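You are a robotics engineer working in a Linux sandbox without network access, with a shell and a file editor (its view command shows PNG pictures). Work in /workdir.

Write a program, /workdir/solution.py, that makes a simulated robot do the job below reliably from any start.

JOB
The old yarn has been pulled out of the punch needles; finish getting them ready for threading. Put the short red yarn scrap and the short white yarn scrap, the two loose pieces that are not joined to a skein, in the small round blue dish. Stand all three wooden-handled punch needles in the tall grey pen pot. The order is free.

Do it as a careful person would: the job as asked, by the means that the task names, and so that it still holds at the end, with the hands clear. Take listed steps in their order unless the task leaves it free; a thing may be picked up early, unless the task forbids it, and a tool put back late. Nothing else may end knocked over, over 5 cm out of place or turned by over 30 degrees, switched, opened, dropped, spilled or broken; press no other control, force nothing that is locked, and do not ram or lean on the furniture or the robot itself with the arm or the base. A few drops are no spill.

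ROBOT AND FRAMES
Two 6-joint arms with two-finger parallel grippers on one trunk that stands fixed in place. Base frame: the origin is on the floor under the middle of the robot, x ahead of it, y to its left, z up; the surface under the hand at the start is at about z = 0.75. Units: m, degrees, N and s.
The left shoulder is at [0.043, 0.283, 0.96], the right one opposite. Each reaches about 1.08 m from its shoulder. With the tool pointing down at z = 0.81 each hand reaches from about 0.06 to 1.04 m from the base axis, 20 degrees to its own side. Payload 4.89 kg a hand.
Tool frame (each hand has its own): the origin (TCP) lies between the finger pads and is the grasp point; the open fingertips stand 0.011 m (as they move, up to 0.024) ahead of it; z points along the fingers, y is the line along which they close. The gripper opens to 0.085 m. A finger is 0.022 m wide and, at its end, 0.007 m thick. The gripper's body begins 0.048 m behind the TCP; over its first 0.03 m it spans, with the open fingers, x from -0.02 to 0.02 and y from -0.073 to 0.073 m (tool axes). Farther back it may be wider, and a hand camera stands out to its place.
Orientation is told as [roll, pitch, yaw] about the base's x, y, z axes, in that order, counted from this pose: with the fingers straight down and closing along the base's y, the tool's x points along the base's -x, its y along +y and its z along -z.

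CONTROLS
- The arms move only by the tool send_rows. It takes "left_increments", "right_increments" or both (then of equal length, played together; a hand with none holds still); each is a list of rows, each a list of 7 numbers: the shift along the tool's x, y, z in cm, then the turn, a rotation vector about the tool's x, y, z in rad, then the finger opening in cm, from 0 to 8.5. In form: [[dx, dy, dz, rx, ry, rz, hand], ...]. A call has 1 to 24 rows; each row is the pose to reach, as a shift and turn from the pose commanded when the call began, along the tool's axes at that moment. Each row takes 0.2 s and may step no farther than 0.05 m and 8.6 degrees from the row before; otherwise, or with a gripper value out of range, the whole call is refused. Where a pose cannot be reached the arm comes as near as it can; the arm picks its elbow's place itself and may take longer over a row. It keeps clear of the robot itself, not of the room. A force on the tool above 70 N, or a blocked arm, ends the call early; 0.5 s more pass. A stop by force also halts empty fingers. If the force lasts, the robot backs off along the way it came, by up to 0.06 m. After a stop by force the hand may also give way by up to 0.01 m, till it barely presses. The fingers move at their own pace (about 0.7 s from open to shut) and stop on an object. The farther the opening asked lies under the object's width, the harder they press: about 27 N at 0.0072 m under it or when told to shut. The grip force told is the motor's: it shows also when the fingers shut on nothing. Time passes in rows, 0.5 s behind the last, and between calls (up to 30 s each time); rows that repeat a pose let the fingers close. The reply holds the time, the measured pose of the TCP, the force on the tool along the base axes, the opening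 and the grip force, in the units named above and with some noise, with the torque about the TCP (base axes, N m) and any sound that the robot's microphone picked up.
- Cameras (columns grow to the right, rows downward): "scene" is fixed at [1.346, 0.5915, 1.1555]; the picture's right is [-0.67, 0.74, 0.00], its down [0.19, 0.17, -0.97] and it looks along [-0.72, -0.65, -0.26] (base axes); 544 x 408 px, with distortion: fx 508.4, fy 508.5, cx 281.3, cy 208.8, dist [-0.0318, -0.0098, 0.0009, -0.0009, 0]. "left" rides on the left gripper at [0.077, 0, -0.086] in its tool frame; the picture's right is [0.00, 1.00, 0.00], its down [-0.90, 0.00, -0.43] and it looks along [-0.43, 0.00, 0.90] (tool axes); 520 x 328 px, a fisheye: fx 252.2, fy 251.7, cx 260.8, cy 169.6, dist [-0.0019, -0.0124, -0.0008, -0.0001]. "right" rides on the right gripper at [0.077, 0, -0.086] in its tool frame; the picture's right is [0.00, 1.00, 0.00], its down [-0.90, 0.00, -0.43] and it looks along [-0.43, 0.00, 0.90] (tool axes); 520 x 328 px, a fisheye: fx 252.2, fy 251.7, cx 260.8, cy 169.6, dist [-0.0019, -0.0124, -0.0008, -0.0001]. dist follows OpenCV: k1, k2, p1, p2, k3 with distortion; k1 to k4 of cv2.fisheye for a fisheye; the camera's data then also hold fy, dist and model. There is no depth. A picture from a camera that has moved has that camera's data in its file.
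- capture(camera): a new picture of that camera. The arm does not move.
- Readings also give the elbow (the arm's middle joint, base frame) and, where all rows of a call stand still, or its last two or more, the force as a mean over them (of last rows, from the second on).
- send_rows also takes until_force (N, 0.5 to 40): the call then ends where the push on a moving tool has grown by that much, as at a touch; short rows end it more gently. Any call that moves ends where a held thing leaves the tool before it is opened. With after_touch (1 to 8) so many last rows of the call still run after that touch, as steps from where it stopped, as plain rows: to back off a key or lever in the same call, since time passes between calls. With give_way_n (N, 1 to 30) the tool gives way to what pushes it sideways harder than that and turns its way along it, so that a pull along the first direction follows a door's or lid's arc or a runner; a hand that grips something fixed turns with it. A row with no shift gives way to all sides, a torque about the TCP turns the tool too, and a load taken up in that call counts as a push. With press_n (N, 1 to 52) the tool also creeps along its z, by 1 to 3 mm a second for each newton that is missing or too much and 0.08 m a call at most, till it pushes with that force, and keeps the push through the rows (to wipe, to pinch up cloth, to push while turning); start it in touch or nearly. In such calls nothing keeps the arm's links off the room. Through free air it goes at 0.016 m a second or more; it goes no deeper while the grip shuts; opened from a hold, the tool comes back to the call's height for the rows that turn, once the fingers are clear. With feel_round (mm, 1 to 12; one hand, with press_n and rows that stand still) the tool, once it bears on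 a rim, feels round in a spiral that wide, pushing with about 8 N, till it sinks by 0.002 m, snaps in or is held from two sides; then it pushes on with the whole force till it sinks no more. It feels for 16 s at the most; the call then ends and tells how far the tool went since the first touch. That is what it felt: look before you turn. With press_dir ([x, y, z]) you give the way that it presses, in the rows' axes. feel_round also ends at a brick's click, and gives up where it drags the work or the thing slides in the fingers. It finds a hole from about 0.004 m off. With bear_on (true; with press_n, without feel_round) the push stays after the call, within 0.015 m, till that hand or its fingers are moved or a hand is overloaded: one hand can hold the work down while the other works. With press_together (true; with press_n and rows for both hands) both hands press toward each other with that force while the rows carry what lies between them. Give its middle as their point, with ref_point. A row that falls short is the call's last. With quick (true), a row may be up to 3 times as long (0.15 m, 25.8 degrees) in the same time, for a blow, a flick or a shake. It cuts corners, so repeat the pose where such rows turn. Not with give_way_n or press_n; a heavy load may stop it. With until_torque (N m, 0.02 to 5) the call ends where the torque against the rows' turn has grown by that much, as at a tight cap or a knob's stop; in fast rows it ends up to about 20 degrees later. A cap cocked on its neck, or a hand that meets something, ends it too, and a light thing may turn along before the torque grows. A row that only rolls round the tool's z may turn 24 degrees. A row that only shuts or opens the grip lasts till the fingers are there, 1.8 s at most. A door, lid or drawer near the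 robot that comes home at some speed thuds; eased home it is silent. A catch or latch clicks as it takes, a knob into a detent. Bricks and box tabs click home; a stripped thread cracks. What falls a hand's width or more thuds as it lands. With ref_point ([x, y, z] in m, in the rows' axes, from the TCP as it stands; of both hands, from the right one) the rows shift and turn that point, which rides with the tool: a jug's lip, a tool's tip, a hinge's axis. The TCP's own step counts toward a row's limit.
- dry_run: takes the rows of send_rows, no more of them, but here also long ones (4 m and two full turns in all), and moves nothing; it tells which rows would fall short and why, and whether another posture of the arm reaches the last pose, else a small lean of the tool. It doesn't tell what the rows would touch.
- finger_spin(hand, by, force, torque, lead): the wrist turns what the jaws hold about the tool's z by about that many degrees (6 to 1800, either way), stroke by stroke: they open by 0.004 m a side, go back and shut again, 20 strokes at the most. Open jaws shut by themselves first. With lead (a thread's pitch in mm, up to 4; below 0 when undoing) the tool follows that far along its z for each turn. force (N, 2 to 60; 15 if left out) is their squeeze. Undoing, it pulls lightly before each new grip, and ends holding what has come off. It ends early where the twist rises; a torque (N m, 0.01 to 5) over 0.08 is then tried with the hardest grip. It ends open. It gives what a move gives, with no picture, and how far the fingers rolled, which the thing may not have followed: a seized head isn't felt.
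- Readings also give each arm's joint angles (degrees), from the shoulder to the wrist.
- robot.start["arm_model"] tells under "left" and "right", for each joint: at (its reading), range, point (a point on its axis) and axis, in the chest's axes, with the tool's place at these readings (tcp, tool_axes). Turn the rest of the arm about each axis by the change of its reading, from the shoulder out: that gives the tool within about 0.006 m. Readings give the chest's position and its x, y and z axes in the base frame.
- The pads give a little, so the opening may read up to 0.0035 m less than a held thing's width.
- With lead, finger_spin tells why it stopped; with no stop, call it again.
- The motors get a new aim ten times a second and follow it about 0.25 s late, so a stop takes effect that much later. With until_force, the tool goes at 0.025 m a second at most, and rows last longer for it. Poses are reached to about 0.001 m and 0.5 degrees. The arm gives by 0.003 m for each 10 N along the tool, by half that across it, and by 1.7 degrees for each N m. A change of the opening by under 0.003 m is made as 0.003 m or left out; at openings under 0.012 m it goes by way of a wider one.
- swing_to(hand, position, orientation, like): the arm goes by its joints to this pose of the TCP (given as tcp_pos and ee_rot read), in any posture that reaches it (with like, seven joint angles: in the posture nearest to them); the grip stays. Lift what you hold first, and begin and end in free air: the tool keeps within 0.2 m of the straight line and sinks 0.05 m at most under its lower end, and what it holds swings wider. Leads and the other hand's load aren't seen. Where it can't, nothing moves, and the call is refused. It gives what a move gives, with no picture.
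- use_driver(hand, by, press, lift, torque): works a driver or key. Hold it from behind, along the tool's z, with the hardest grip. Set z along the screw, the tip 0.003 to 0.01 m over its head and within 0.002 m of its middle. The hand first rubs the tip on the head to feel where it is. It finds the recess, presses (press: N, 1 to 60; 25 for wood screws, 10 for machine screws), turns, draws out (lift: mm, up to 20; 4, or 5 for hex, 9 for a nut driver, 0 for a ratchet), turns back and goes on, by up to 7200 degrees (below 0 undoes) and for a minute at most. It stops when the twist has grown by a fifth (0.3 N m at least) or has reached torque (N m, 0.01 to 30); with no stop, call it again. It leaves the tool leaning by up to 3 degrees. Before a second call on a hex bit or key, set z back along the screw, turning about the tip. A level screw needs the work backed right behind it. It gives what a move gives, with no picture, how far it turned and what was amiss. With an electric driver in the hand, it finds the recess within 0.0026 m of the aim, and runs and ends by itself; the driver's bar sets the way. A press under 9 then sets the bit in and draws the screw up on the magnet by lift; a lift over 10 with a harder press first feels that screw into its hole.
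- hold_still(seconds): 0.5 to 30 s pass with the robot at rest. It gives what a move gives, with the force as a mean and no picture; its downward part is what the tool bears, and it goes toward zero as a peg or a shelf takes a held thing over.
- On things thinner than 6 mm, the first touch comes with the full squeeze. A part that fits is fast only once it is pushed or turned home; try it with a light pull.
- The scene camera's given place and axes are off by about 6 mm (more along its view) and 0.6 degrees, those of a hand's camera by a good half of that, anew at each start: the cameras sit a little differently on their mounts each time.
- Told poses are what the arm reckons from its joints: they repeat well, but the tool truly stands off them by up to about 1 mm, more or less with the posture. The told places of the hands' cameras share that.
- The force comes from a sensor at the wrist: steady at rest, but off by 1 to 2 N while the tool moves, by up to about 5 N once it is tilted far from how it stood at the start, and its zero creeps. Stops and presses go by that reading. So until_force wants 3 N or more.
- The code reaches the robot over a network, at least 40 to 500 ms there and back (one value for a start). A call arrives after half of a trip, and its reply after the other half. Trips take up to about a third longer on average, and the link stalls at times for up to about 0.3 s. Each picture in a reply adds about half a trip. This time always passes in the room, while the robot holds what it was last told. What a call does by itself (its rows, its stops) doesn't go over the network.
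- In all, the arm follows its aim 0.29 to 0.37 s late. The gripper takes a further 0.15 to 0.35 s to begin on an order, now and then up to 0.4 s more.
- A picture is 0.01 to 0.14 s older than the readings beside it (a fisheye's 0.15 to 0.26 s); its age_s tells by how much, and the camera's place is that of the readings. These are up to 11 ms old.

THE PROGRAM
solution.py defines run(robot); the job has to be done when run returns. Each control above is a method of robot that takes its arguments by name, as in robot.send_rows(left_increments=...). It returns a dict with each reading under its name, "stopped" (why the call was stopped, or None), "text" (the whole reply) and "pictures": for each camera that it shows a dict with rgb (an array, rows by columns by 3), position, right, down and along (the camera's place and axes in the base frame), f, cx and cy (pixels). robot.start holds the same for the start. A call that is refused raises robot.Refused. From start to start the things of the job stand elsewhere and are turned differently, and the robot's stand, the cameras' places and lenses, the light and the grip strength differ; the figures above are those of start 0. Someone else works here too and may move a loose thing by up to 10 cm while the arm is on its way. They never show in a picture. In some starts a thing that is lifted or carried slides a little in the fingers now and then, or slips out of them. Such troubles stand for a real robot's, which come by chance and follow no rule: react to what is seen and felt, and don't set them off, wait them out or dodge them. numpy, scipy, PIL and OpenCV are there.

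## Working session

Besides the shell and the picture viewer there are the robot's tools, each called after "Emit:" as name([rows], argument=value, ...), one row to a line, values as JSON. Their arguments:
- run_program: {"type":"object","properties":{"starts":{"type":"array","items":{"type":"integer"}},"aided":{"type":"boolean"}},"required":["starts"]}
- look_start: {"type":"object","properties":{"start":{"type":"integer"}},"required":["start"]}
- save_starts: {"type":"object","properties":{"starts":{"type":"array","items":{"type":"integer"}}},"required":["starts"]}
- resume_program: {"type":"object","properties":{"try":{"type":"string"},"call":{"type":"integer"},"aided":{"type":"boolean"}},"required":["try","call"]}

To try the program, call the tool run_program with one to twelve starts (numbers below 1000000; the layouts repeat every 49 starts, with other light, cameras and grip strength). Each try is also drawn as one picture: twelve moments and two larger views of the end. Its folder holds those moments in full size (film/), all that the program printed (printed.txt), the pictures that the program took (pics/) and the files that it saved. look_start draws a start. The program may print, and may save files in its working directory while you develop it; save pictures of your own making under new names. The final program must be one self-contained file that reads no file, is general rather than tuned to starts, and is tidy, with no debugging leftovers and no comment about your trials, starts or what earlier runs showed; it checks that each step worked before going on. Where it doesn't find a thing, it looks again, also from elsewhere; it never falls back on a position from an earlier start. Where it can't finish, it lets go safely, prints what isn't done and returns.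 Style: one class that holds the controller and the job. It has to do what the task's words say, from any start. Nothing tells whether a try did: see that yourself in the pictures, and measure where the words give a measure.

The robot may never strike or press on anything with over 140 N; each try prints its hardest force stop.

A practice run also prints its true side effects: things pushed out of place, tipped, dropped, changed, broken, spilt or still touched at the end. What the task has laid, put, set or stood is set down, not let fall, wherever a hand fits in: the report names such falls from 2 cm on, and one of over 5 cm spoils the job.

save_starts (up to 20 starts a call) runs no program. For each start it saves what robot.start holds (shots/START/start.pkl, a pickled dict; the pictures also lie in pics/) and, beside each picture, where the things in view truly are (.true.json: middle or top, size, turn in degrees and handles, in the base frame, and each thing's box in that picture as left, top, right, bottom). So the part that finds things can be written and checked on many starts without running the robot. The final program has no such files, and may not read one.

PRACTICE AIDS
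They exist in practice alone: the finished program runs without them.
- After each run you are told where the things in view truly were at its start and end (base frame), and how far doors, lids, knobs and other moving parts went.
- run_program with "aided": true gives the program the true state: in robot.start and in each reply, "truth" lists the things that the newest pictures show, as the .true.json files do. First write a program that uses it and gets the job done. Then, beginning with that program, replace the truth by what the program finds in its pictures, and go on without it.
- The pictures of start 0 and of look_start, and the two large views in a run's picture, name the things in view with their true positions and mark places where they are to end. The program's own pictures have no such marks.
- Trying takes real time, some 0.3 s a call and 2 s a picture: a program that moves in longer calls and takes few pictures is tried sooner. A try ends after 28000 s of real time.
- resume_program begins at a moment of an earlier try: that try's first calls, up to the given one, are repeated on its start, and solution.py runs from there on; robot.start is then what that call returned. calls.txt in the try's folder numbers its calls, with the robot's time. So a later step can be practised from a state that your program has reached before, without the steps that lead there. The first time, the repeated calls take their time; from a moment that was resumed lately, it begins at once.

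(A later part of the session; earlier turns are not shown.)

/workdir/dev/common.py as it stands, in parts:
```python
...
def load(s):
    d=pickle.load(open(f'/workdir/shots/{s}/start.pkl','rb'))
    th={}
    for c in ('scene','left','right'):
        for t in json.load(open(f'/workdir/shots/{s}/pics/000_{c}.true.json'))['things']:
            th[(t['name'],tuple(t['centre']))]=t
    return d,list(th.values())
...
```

View /workdir/runs/037_start958296/film.png

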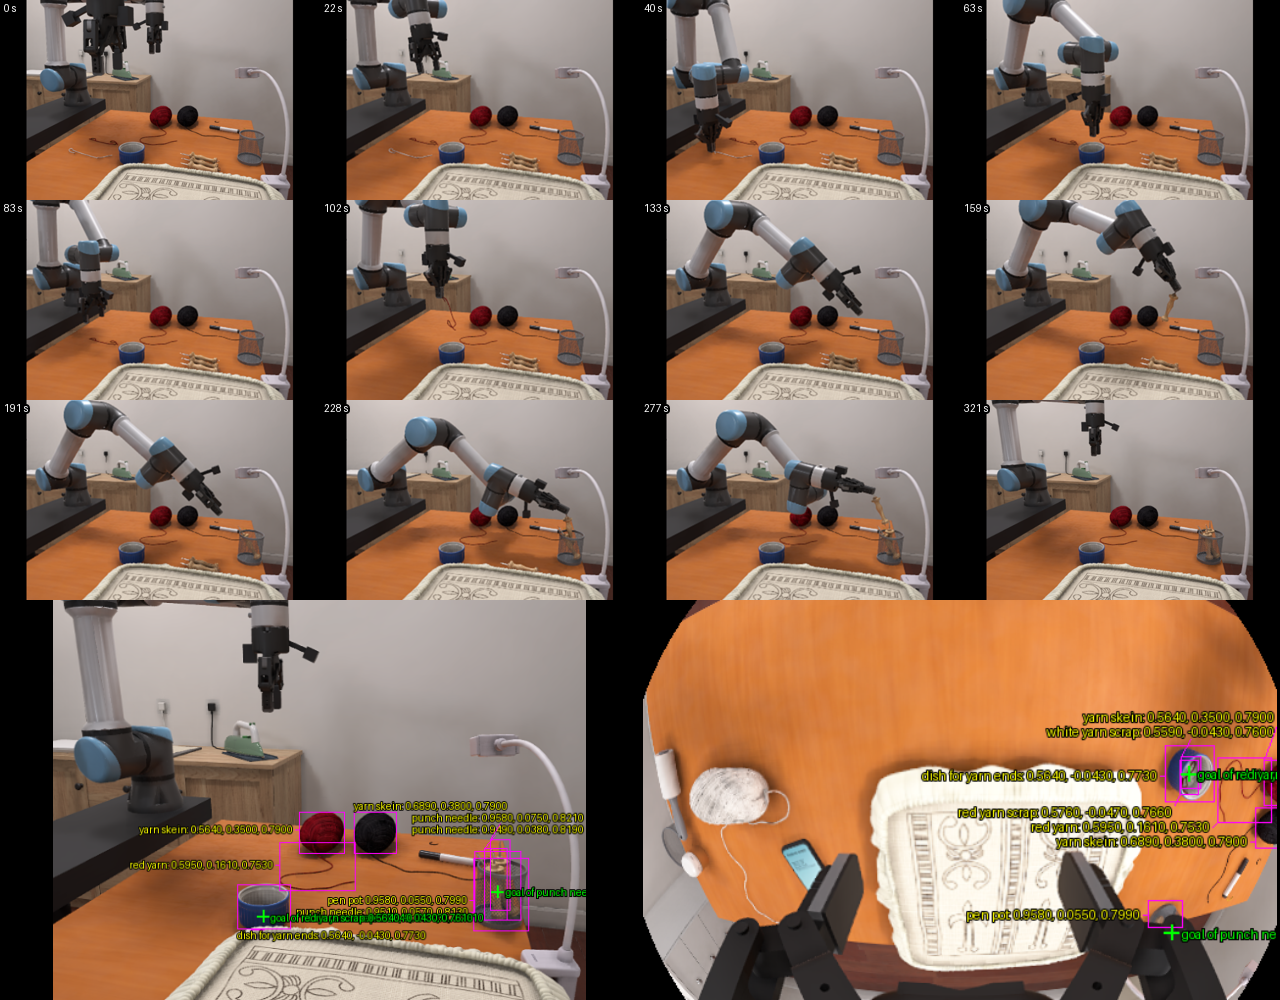

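Emit:
run_program(starts=[39,40,41,42,43,44,45,46,47,48])

```text
start 39: the program ran to its end; ended at 314 s after 152 calls; force stops 0; side effects: none; picture: runs/038_start39/film.png
truly, at the start (base frame, m): white yarn scrap middle [0.442, -0.001, 0.753]; dish for yarn ends middle [0.668, 0.091, 0.773], turned 89.0 degrees; red yarn scrap middle [0.452, 0.116, 0.753]; punch needle middle [0.851, -0.017, 0.764], turned 171.0 degrees; pen pot middle [0.841, 0.188, 0.799], turned 20.0 degrees; punch needle middle [0.849, 0.014, 0.764], turned 168.0 degrees; punch needle middle [0.842, 0.049, 0.764], turned 170.0 degrees; yarn skein middle [0.614, 0.4, 0.79], turned 90.0 degrees; yarn skein middle [0.739, 0.43, 0.79], turned 90.0 degrees; red yarn middle [0.645, 0.211, 0.753]; black yarn middle [0.862, 0.296, 0.754]; marker pen middle [0.92, 0.365, 0.759], turned 168.0 degrees
truly, at the end (base frame, m): white yarn scrap middle [0.662, 0.091, 0.76]; dish for yarn ends middle [0.668, 0.091, 0.773], turned 89.0 degrees; red yarn scrap middle [0.666, 0.098, 0.763]; punch needle middle [0.833, 0.172, 0.819], turned 174.0 degrees; pen pot middle [0.84, 0.19, 0.799], turned 20.0 degrees; punch needle middle [0.838, 0.211, 0.821], turned 177.0 degrees; punch needle middle [0.832, 0.193, 0.813], turned 176.0 degrees; red yarn middle [0.645, 0.211, 0.753]; yarn skein middle [0.614, 0.4, 0.79], turned 90.0 degrees
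truly, parts that move: phone holder's jaw slides from 0 (shut) to 20 (open) mm: -0 at the start, -0 to -0 on the way, -0 at the end
Done: scraps in the dish, needles in the pen pot.

start 40: the program ran to its end; ended at 306 s after 132 calls; force stops 0; side effects: none; picture: runs/038_start40/film.png
truly, at the start (base frame, m): white yarn scrap middle [0.442, -0.051, 0.753]; dish for yarn ends middle [0.576, 0.035, 0.773], turned 177.0 degrees; red yarn scrap middle [0.452, 0.066, 0.753]; punch needle middle [0.851, -0.067, 0.764], turned 171.0 degrees; pen pot middle [0.869, 0.171, 0.799], turned 91.0 degrees; punch needle middle [0.849, -0.036, 0.764], turned 168.0 degrees; punch needle middle [0.842, -0.001, 0.764], turned 170.0 degrees; yarn skein middle [0.614, 0.35, 0.79], turned 90.0 degrees; red yarn middle [0.645, 0.161, 0.753]; yarn skein middle [0.739, 0.38, 0.79], turned 90.0 degrees
truly, at the end (base frame, m): white yarn scrap middle [0.571, 0.034, 0.761]; dish for yarn ends middle [0.576, 0.035, 0.773], turned 177.0 degrees; red yarn scrap middle [0.577, 0.042, 0.762]; punch needle middle [0.862, 0.153, 0.819], turned 173.0 degrees; pen pot middle [0.868, 0.172, 0.799], turned 90.0 degrees; punch needle middle [0.867, 0.191, 0.82], turned 173.0 degrees; punch needle middle [0.861, 0.173, 0.813], turned 179.0 degrees; yarn skein middle [0.614, 0.35, 0.79], turned 90.0 degrees; red yarn middle [0.645, 0.161, 0.753]; yarn skein middle [0.739, 0.38, 0.79], turned 90.0 degrees
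truly, parts that move: phone holder's jaw slides from 0 (shut) to 20 (open) mm: -0 at the start, -0 to -0 on the way, -0 at the end
Done: scraps in the dish, needles in the pen pot.

start 41: the program ran to its end; ended at 275 s after 132 calls; force stops 0; side effects: none; picture: runs/038_start41/film.png
truly, at the start (base frame, m): white yarn scrap middle [0.392, -0.051, 0.753]; dish for yarn ends middle [0.582, -0.033, 0.773], turned -56.0 degrees; red yarn scrap middle [0.402, 0.066, 0.753]; punch needle middle [0.801, -0.067, 0.764], turned 171.0 degrees; pen pot middle [0.877, 0.091, 0.799], turned -102.0 degrees; punch needle middle [0.799, -0.036, 0.764], turned 168.0 degrees; punch needle middle [0.792, -0.001, 0.764], turned 170.0 degrees; yarn skein middle [0.564, 0.35, 0.79], turned 90.0 degrees; red yarn middle [0.595, 0.161, 0.753]; yarn skein middle [0.689, 0.38, 0.79], turned 90.0 degrees; black yarn middle [0.812, 0.246, 0.754]
truly, at the end (base frame, m): white yarn scrap middle [0.58, -0.036, 0.761]; dish for yarn ends middle [0.582, -0.033, 0.773], turned -55.0 degrees; red yarn scrap middle [0.565, -0.034, 0.764]; punch needle middle [0.867, 0.074, 0.819], turned 167.0 degrees; pen pot middle [0.876, 0.091, 0.799], turned -102.0 degrees; punch needle middle [0.876, 0.111, 0.82], turned 167.0 degrees; punch needle middle [0.868, 0.093, 0.812], turned 169.0 degrees; yarn skein middle [0.564, 0.35, 0.79], turned 90.0 degrees; red yarn middle [0.595, 0.161, 0.753]; yarn skein middle [0.689, 0.38, 0.79], turned 90.0 degrees
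truly, parts that move: phone holder's jaw slides from 0 (shut) to 20 (open) mm: -0 at the start, -0 to -0 on the way, -0 at the end
Done: scraps in the dish, needles in the pen pot.

start 42: the program ran to its end; ended at 300 s after 138 calls; force stops 0; side effects: none; picture: runs/038_start42/film.png
truly, at the start (base frame, m): white yarn scrap middle [0.392, -0.101, 0.753]; dish for yarn ends middle [0.629, -0.08, 0.773], turned -63.0 degrees; red yarn scrap middle [0.402, 0.016, 0.753]; punch needle middle [0.801, -0.117, 0.764], turned 171.0 degrees; pen pot middle [0.853, 0.076, 0.799], turned 150.0 degrees; punch needle middle [0.799, -0.086, 0.764], turned 168.0 degrees; punch needle middle [0.792, -0.051, 0.764], turned 170.0 degrees; yarn skein middle [0.564, 0.3, 0.79], turned 90.0 degrees; red yarn middle [0.595, 0.111, 0.753]; yarn skein middle [0.689, 0.33, 0.79], turned 90.0 degrees; phone holder's jaw middle [0.969, 0.151, 1.034], slid to -0.0 (shut 0.0, open 0.02); black yarn middle [0.812, 0.196, 0.754]
truly, at the end (base frame, m): white yarn scrap middle [0.624, -0.08, 0.76]; dish for yarn ends middle [0.629, -0.08, 0.773], turned -63.0 degrees; red yarn scrap middle [0.63, -0.076, 0.763]; punch needle middle [0.843, 0.06, 0.82], turned 154.0 degrees; pen pot middle [0.852, 0.078, 0.799], turned 150.0 degrees; punch needle middle [0.853, 0.098, 0.82], turned 159.0 degrees; punch needle middle [0.845, 0.08, 0.813], turned 169.0 degrees; yarn skein middle [0.564, 0.3, 0.79], turned 90.0 degrees; red yarn middle [0.595, 0.111, 0.753]; yarn skein middle [0.689, 0.33, 0.79], turned 90.0 degrees; embroidery frame middle [0.795, -0.43, 0.787], turned 90.0 degrees
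truly, parts that move: phone holder's jaw slides from 0 (shut) to 20 (open) mm: -0 at the start, -0 to -0 on the way, -0 at the end
Done: scraps in the dish, needles in the pen pot.

start 43: the program ran to its end; ended at 278 s after 132 calls; force stops 0; side effects: none; picture: runs/038_start43/film.png
truly, at the start (base frame, m): white yarn scrap middle [0.492, -0.051, 0.753]; dish for yarn ends middle [0.749, -0.047, 0.773], turned 17.0 degrees; red yarn scrap middle [0.502, 0.066, 0.753]; punch needle middle [0.901, -0.067, 0.764], turned 171.0 degrees; pen pot middle [0.924, 0.133, 0.799], turned 38.0 degrees; punch needle middle [0.899, -0.036, 0.764], turned 168.0 degrees; punch needle middle [0.892, -0.001, 0.764], turned 170.0 degrees; red yarn middle [0.695, 0.161, 0.753]; yarn skein middle [0.664, 0.35, 0.79], turned 90.0 degrees
truly, at the end (base frame, m): white yarn scrap middle [0.743, -0.046, 0.761]; dish for yarn ends middle [0.749, -0.047, 0.773], turned 17.0 degrees; red yarn scrap middle [0.748, -0.041, 0.763]; punch needle middle [0.917, 0.116, 0.819], turned 172.0 degrees; pen pot middle [0.923, 0.135, 0.799], turned 38.0 degrees; punch needle middle [0.918, 0.155, 0.821], turned 175.0 degrees; punch needle middle [0.915, 0.136, 0.813], turned 177.0 degrees; yarn skein middle [0.664, 0.35, 0.79], turned 90.0 degrees; red yarn middle [0.695, 0.161, 0.753]
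truly, parts that move: phone holder's jaw slides from 0 (shut) to 20 (open) mm: -0 at the start, -0 to -0 on the way, -0 at the end
Done: scraps in the dish, needles in the pen pot.

start 44: the program ran to its end; ended at 283 s after 132 calls; force stops 0; side effects: none; picture: runs/038_start44/film.png
truly, at the start (base frame, m): white yarn scrap middle [0.442, -0.001, 0.753]; dish for yarn ends middle [0.639, 0.076, 0.773], turned 57.0 degrees; red yarn scrap middle [0.452, 0.116, 0.753]; punch needle middle [0.851, -0.017, 0.764], turned 171.0 degrees; pen pot middle [0.966, 0.201, 0.799], turned 25.0 degrees; punch needle middle [0.849, 0.014, 0.764], turned 168.0 degrees; punch needle middle [0.842, 0.049, 0.764], turned 170.0 degrees; yarn skein middle [0.614, 0.4, 0.79], turned 90.0 degrees; red yarn middle [0.645, 0.211, 0.753]; yarn skein middle [0.739, 0.43, 0.79], turned 90.0 degrees
truly, at the end (base frame, m): white yarn scrap middle [0.635, 0.076, 0.76]; dish for yarn ends middle [0.639, 0.076, 0.773], turned 57.0 degrees; red yarn scrap middle [0.637, 0.084, 0.765]; punch needle middle [0.957, 0.185, 0.819], turned 176.0 degrees; pen pot middle [0.964, 0.203, 0.799], turned 25.0 degrees; punch needle middle [0.961, 0.222, 0.82], turned 178.0 degrees; punch needle middle [0.956, 0.204, 0.813], turned 177.0 degrees; red yarn middle [0.645, 0.211, 0.753]; yarn skein middle [0.614, 0.4, 0.79], turned 90.0 degrees
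truly, parts that move: phone holder's jaw slides from 0 (shut) to 20 (open) mm: -0 at the start, -0 to -0 on the way, -0 at the end
Done: scraps in the dish, needles in the pen pot.

start 45: the program ran to its end; ended at 263 s after 132 calls; force stops 0; side effects: none; picture: runs/038_start45/film.png
truly, at the start (base frame, m): white yarn scrap middle [0.442, -0.001, 0.753]; dish for yarn ends middle [0.664, -0.005, 0.773], turned 34.0 degrees; red yarn scrap middle [0.452, 0.116, 0.753]; punch needle middle [0.851, -0.017, 0.764], turned 171.0 degrees; pen pot middle [0.979, 0.149, 0.799], turned 80.0 degrees; punch needle middle [0.849, 0.014, 0.764], turned 168.0 degrees; punch needle middle [0.842, 0.049, 0.764], turned 170.0 degrees; yarn skein middle [0.614, 0.4, 0.79], turned 90.0 degrees; yarn skein middle [0.739, 0.43, 0.79], turned 90.0 degrees; red yarn middle [0.645, 0.211, 0.753]; embroidery frame middle [0.845, -0.33, 0.787], turned 90.0 degrees; phone holder's jaw middle [1.019, 0.251, 1.034], slid to -0.0 (shut 0.0, open 0.02)
truly, at the end (base frame, m): white yarn scrap middle [0.66, -0.002, 0.76]; dish for yarn ends middle [0.664, -0.005, 0.773], turned 34.0 degrees; red yarn scrap middle [0.669, 0.007, 0.767]; punch needle middle [0.97, 0.132, 0.819], turned 171.0 degrees; pen pot middle [0.978, 0.149, 0.799], turned 80.0 degrees; punch needle middle [0.976, 0.169, 0.821], turned 174.0 degrees; punch needle middle [0.971, 0.151, 0.813], turned 172.0 degrees; red yarn middle [0.645, 0.211, 0.753]; yarn skein middle [0.614, 0.4, 0.79], turned 90.0 degrees
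truly, parts that move: phone holder's jaw slides from 0 (shut) to 20 (open) mm: -0 at the start, -0 to -0 on the way, -0 at the end
Done: scraps in the dish, needles in the pen pot.

start 46: the program ran to its end; ended at 284 s after 132 calls; force stops 0; side effects: none; picture: runs/038_start46/film.png
truly, at the start (base frame, m): white yarn scrap middle [0.442, -0.001, 0.753]; dish for yarn ends middle [0.635, 0.023, 0.773], turned 6.0 degrees; red yarn scrap middle [0.452, 0.116, 0.753]; punch needle middle [0.851, -0.017, 0.764], turned 171.0 degrees; pen pot middle [1.001, 0.176, 0.799], turned 152.0 degrees; punch needle middle [0.849, 0.014, 0.764], turned 168.0 degrees; punch needle middle [0.842, 0.049, 0.764], turned 170.0 degrees; yarn skein middle [0.614, 0.4, 0.79], turned 90.0 degrees; yarn skein middle [0.739, 0.43, 0.79], turned 90.0 degrees; red yarn middle [0.645, 0.211, 0.753]; phone holder's jaw middle [1.019, 0.251, 1.034], slid to -0.0 (shut 0.0, open 0.02); black yarn middle [0.862, 0.296, 0.754]
truly, at the end (base frame, m): white yarn scrap middle [0.634, 0.025, 0.763]; dish for yarn ends middle [0.635, 0.023, 0.773], turned 6.0 degrees; red yarn scrap middle [0.634, 0.03, 0.763]; punch needle middle [0.994, 0.159, 0.819], turned 177.0 degrees; pen pot middle [1.0, 0.178, 0.799], turned 152.0 degrees; punch needle middle [0.996, 0.197, 0.82], turned 179.0 degrees; punch needle middle [0.992, 0.178, 0.812], turned -178.0 degrees; red yarn middle [0.645, 0.211, 0.753]; yarn skein middle [0.614, 0.4, 0.79], turned 90.0 degrees
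truly, parts that move: phone holder's jaw slides from 0 (shut) to 20 (open) mm: -0 at the start, -0 to -0 on the way, -0 at the end
Done: scraps in the dish, needles in the pen pot.

start 47: the program ran to its end; ended at 269 s after 132 calls; force stops 0; side effects: none; picture: runs/038_start47/film.png
truly, at the start (base frame, m): white yarn scrap middle [0.442, -0.101, 0.753]; dish for yarn ends middle [0.629, -0.031, 0.773], turned -70.0 degrees; red yarn scrap middle [0.452, 0.016, 0.753]; punch needle middle [0.851, -0.117, 0.764], turned 171.0 degrees; pen pot middle [0.909, 0.067, 0.799], turned -3.0 degrees; punch needle middle [0.849, -0.086, 0.764], turned 168.0 degrees; punch needle middle [0.842, -0.051, 0.764], turned 170.0 degrees; yarn skein middle [0.614, 0.3, 0.79], turned 90.0 degrees; red yarn middle [0.645, 0.111, 0.753]; yarn skein middle [0.739, 0.33, 0.79], turned 90.0 degrees; embroidery frame middle [0.845, -0.43, 0.787], turned 90.0 degrees; black yarn middle [0.862, 0.196, 0.754]
truly, at the end (base frame, m): white yarn scrap middle [0.623, -0.03, 0.76]; dish for yarn ends middle [0.629, -0.031, 0.773], turned -70.0 degrees; red yarn scrap middle [0.633, -0.025, 0.763]; punch needle middle [0.901, 0.05, 0.819], turned 169.0 degrees; pen pot middle [0.908, 0.068, 0.799], turned -3.0 degrees; punch needle middle [0.906, 0.088, 0.82], turned 168.0 degrees; punch needle middle [0.9, 0.069, 0.813], turned 174.0 degrees; yarn skein middle [0.614, 0.3, 0.79], turned 90.0 degrees; red yarn middle [0.645, 0.111, 0.753]; yarn skein middle [0.739, 0.33, 0.79], turned 90.0 degrees
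truly, parts that move: phone holder's jaw slides from 0 (shut) to 20 (open) mm: -0 at the start, -0 to -0 on the way, -0 at the end
Done: scraps in the dish, needles in the pen pot.

start 48: the program ran to its end; ended at 336 s after 161 calls; force stops 0; side effects: none; picture: runs/038_start48/film.png
truly, at the start (base frame, m): white yarn scrap middle [0.442, -0.101, 0.753]; dish for yarn ends middle [0.669, -0.122, 0.773], turned 176.0 degrees; red yarn scrap middle [0.452, 0.016, 0.753]; punch needle middle [0.851, -0.117, 0.764], turned 171.0 degrees; pen pot middle [0.965, 0.096, 0.799], turned -57.0 degrees; punch needle middle [0.849, -0.086, 0.764], turned 168.0 degrees; punch needle middle [0.842, -0.051, 0.764], turned 170.0 degrees; yarn skein middle [0.614, 0.3, 0.79], turned 90.0 degrees; red yarn middle [0.645, 0.111, 0.753]; yarn skein middle [0.739, 0.33, 0.79], turned 90.0 degrees
truly, at the end (base frame, m): white yarn scrap middle [0.663, -0.122, 0.76]; dish for yarn ends middle [0.669, -0.122, 0.773], turned 176.0 degrees; red yarn scrap middle [0.67, -0.116, 0.763]; punch needle middle [0.957, 0.08, 0.819], turned 173.0 degrees; pen pot middle [0.963, 0.099, 0.799], turned -59.0 degrees; punch needle middle [0.961, 0.118, 0.82], turned 169.0 degrees; punch needle middle [0.955, 0.099, 0.812], turned 180.0 degrees; yarn skein middle [0.614, 0.3, 0.79], turned 90.0 degrees; red yarn middle [0.645, 0.111, 0.753]; yarn skein middle [0.739, 0.33, 0.79], turned 90.0 degrees
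truly, parts that move: phone holder's jaw slides from 0 (shut) to 20 (open) mm: -0 at the start, -0 to -0 on the way, -0 at the end
Trying again: the needle did not get into the pot
Done: scraps in the dish, needles in the pen pot.
```

```bash
cd /workdir; cat runs/038_start48/pics/067_left.json 2>/dev/null | head -30; python - <<'E'
import glob,json,numpy as np,cv2
T={39:((.668,.091),(.84,.19)),40:((.576,.035),(.868,.172)),41:((.582,-.033),(.876,.091)),42:((.629,-.08),(.852,.078)),43:((.749,-.047),(.923,.135)),44:((.639,.076),(.964,.203)),45:((.664,-.005),(.978,.149)),46:((.635,.023),(1.0,.178)),47:((.629,-.031),(.908,.068)),48:((.669,-.122),(.963,.099))}
def proj(m,p):
    l=(np.array(p)-m['position'])@np.column_stack([m['right'],m['down'],m['along']])
    r=np.hypot(l[0],l[1]);a=np.arctan2(r,l[2]);return m['cx']+m['f']*a*l[0]/r,m['cy']+m['f']*a*l[1]/r,np.linalg.norm(l),a
tiles=[[],[]]
for s,(d,p) in T.items():
    fs=sorted(glob.glob(f'runs/038_start{s}/pics/*_left.json'))
    for k,(pt,z) in enumerate(((d,.78),(p,.83))):
        best=None
        for f in fs:
            m=json.load(open(f));m.setdefault('f',m.get('fx'))
            u,v,dist,a=proj(m,(*pt,z))
            if abs(m['position'][2]-z-0.218)<0.008 and a<0.45 and dist<0.3: best=(f,u,v)
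        f,u,v=best
        im=cv2.imread(f[:-4]+'png');c=cv2.getRectSubPix(im,(160,160),(u,v));c=cv2.resize(c,(256,256),interpolation=cv2.INTER_CUBIC)
        cv2.putText(c,f'{s} {f.split("/")[-1][:3]}',(4,16),0,.55,(255,255,255),2);tiles[k].append(c)
cv2.imwrite('view/final_sheet.png',np.vstack([np.hstack(t[i:i+5]) for t in tiles for i in (0,5)]))
E
sed -n 55,161p runs/038_start48/calls.txt | tr '\n' ';' | cut -c1-3500; ls runs/038_start48/pics/*left.png | xargs -n1 basename | tr '\n' ' '
```

```text
55 117.9 s send_rows;56 119.8 s send_rows;57 120.0 s capture;58 123.6 s send_rows;59 123.7 s capture;60 128.1 s send_rows;61 128.2 s capture;62 131.1 s send_rows;63 131.2 s capture;64 135.3 s send_rows;65 135.4 s capture;66 138.5 s send_rows;67 140.5 s send_rows;68 142.0 s send_rows;69 147.6 s send_rows;70 149.9 s send_rows;71 150.0 s capture;72 153.4 s send_rows;73 153.6 s capture;74 158.5 s send_rows;75 158.6 s capture;76 160.2 s send_rows;77 160.3 s capture;78 163.1 s send_rows;79 165.2 s send_rows;80 165.3 s capture;81 167.1 s send_rows;82 169.5 s send_rows;83 175.0 s send_rows;84 177.2 s send_rows;85 177.3 s capture;86 180.2 s send_rows;87 180.3 s capture;88 184.3 s send_rows;89 184.4 s capture;90 187.5 s send_rows;91 189.3 s send_rows;92 190.8 s send_rows;93 196.4 s send_rows;94 198.7 s send_rows;95 198.8 s capture;96 202.2 s send_rows;97 202.3 s capture;98 206.6 s send_rows;99 206.7 s capture;100 208.3 s send_rows;101 208.4 s capture;102 210.9 s send_rows;103 212.9 s send_rows;104 213.0 s capture;105 215.0 s send_rows;106 217.4 s send_rows;107 222.9 s send_rows;108 225.3 s send_rows;109 225.4 s capture;110 228.5 s send_rows;111 228.6 s capture;112 232.3 s send_rows;113 232.4 s capture;114 235.5 s send_rows;115 237.4 s send_rows;116 239.0 s send_rows;117 244.6 s send_rows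;118 246.7 s send_rows;119 246.8 s capture;120 250.2 s send_rows;121 250.3 s capture;122 254.2 s send_rows;123 254.3 s capture;124 257.9 s send_rows;125 263.5 s send_rows;126 266.4 s send_rows;127 269.4 s send_rows;128 271.1 s send_rows;129 274.9 s send_rows;130 275.0 s capture;131 278.3 s send_rows;132 278.4 s capture;133 281.9 s send_rows;134 282.0 s capture;135 285.1 s send_rows;136 286.8 s send_rows;137 288.4 s send_rows;138 293.9 s send_rows;139 296.1 s send_rows;140 296.2 s capture;141 299.6 s send_rows;142 299.7 s capture;143 303.9 s send_rows;144 304.1 s capture;145 305.7 s send_rows;146 305.8 s capture;147 308.2 s send_rows;148 310.3 s send_rows;149 310.4 s capture;150 312.2 s send_rows;151 314.6 s send_rows;152 320.1 s send_rows;153 322.4 s send_rows;154 322.6 s capture;155 325.7 s send_rows;156 325.8 s capture;157 328.8 s send_rows;158 328.9 s capture;159 332.7 s send_rows;160 332.8 s capture;161 335.9 s send_rows;
000_left.png 005_left.png 008_left.png 009_left.png 011_left.png 014_left.png 016_left.png 019_left.png 021_left.png 024_left.png 026_left.png 034_left.png 037_left.png 047_left.png 050_left.png 052_left.png 055_left.png 063_left.png 065_left.png 076_left.png 078_left.png 081_left.png 083_left.png 086_left.png 093_left.png 095_left.png 098_left.png 100_left.png 103_left.png 110_left.png 112_left.png 114_left.png 122_left.png 124_left.png 126_left.png 128_left.png 132_left.png 138_left.png 140_left.png 142_left.png 149_left.png 152_left.png 154_left.png 162_left.png 165_left.png 167_left.png 174_left.png 176_left.png 178_left.png 180_left.png 184_left.png 189_left.png 191_left.png 194_left.png 196_left.png 
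```

View /workdir/view/final_sheet.png

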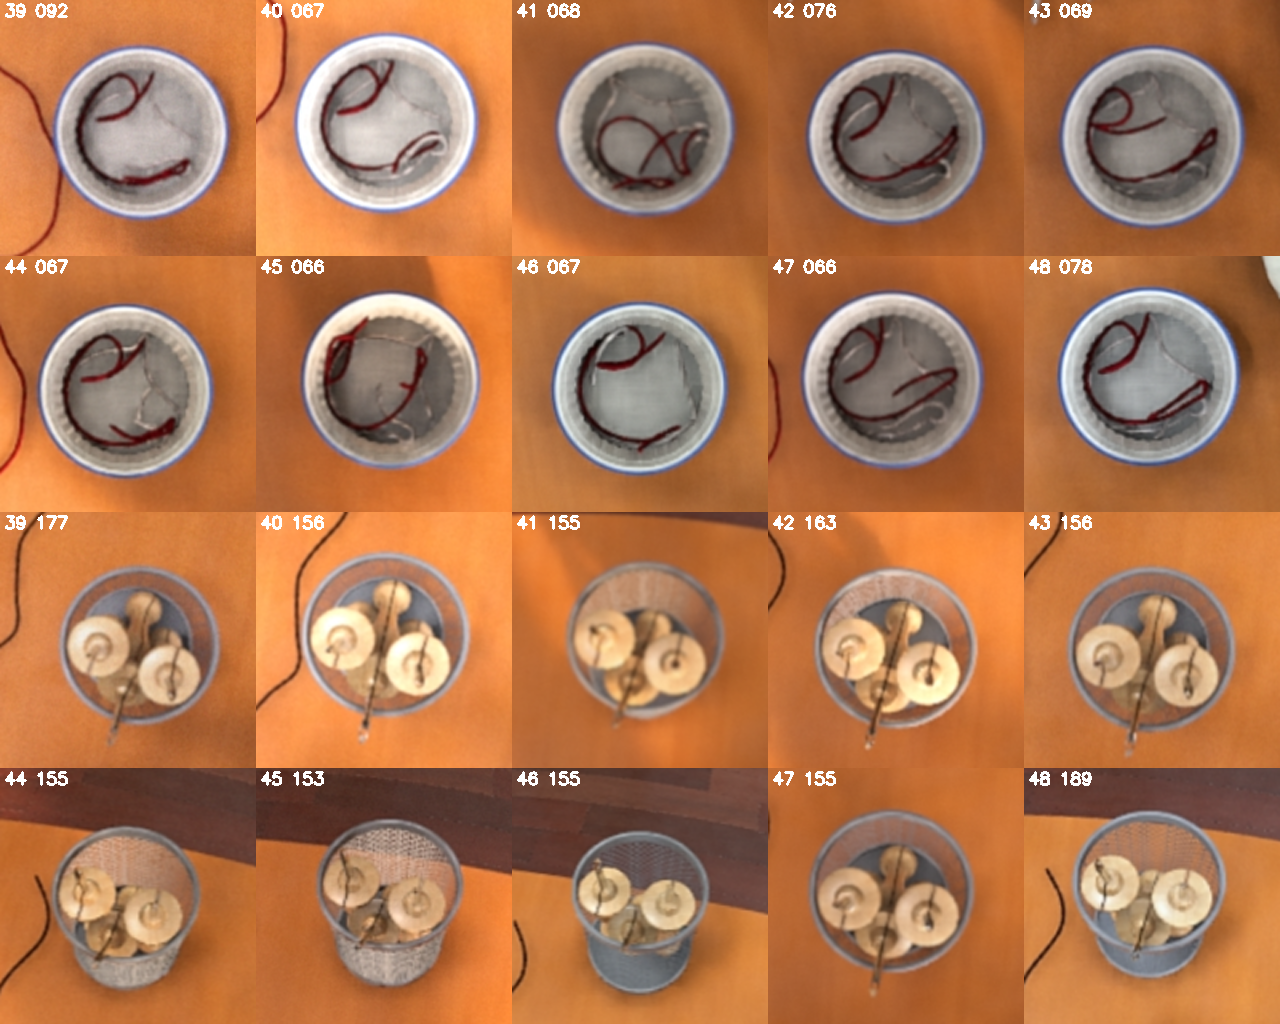

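```bash
cd /workdir; python - <<'E'
import cv2,numpy as np,json
t=[]
for n in (149,152,154,165,176,178):
    f=f'runs/038_start48/pics/{n}_left'
    im=cv2.imread(f+'.png');m=json.load(open(f+'.json'));print(n,np.round(m['position'],4),np.round(m['along'],3))
    c=cv2.resize(im[20:328,100:420],None,fx=1.3,fy=1.3);cv2.putText(c,str(n),(4,18),0,.6,(255,255,255),2);t.append(c)
cv2.imwrite('view/r48.png',np.vstack([np.hstack(t[:3]),np.hstack(t[3:])]))
E
cmp solution.py runs/038_start48/solution.py && echo same; cat runs/038_start48/printed.txt
```

```text
149 [0.7252 0.0606 1.0453] [ 0.868 -0.116 -0.483]
152 [0.7798 0.1039 0.9333] [ 0.957 -0.123  0.263]
154 [0.8016 0.1003 0.9078] [ 0.981 -0.127  0.146]
165 [ 0.8532 -0.1165  1.0099] [-0.261  0.04  -0.964]
176 [0.7799 0.1032 0.9344] [ 0.956 -0.127  0.265]
178 [0.8089 0.1002 0.8942] [ 0.984 -0.13   0.124]
same
Trying again: the needle did not get into the pot
Done: scraps in the dish, needles in the pen pot.
```

View /workdir/view/r48.png

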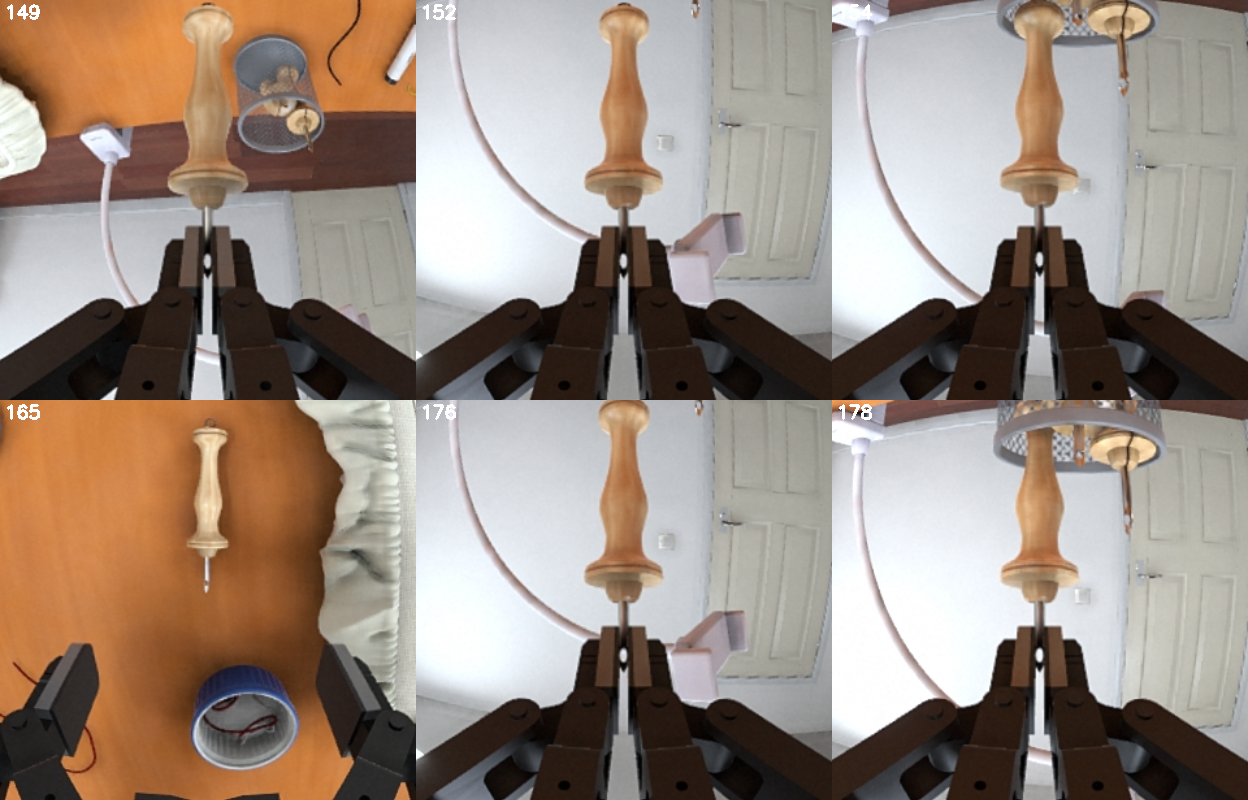

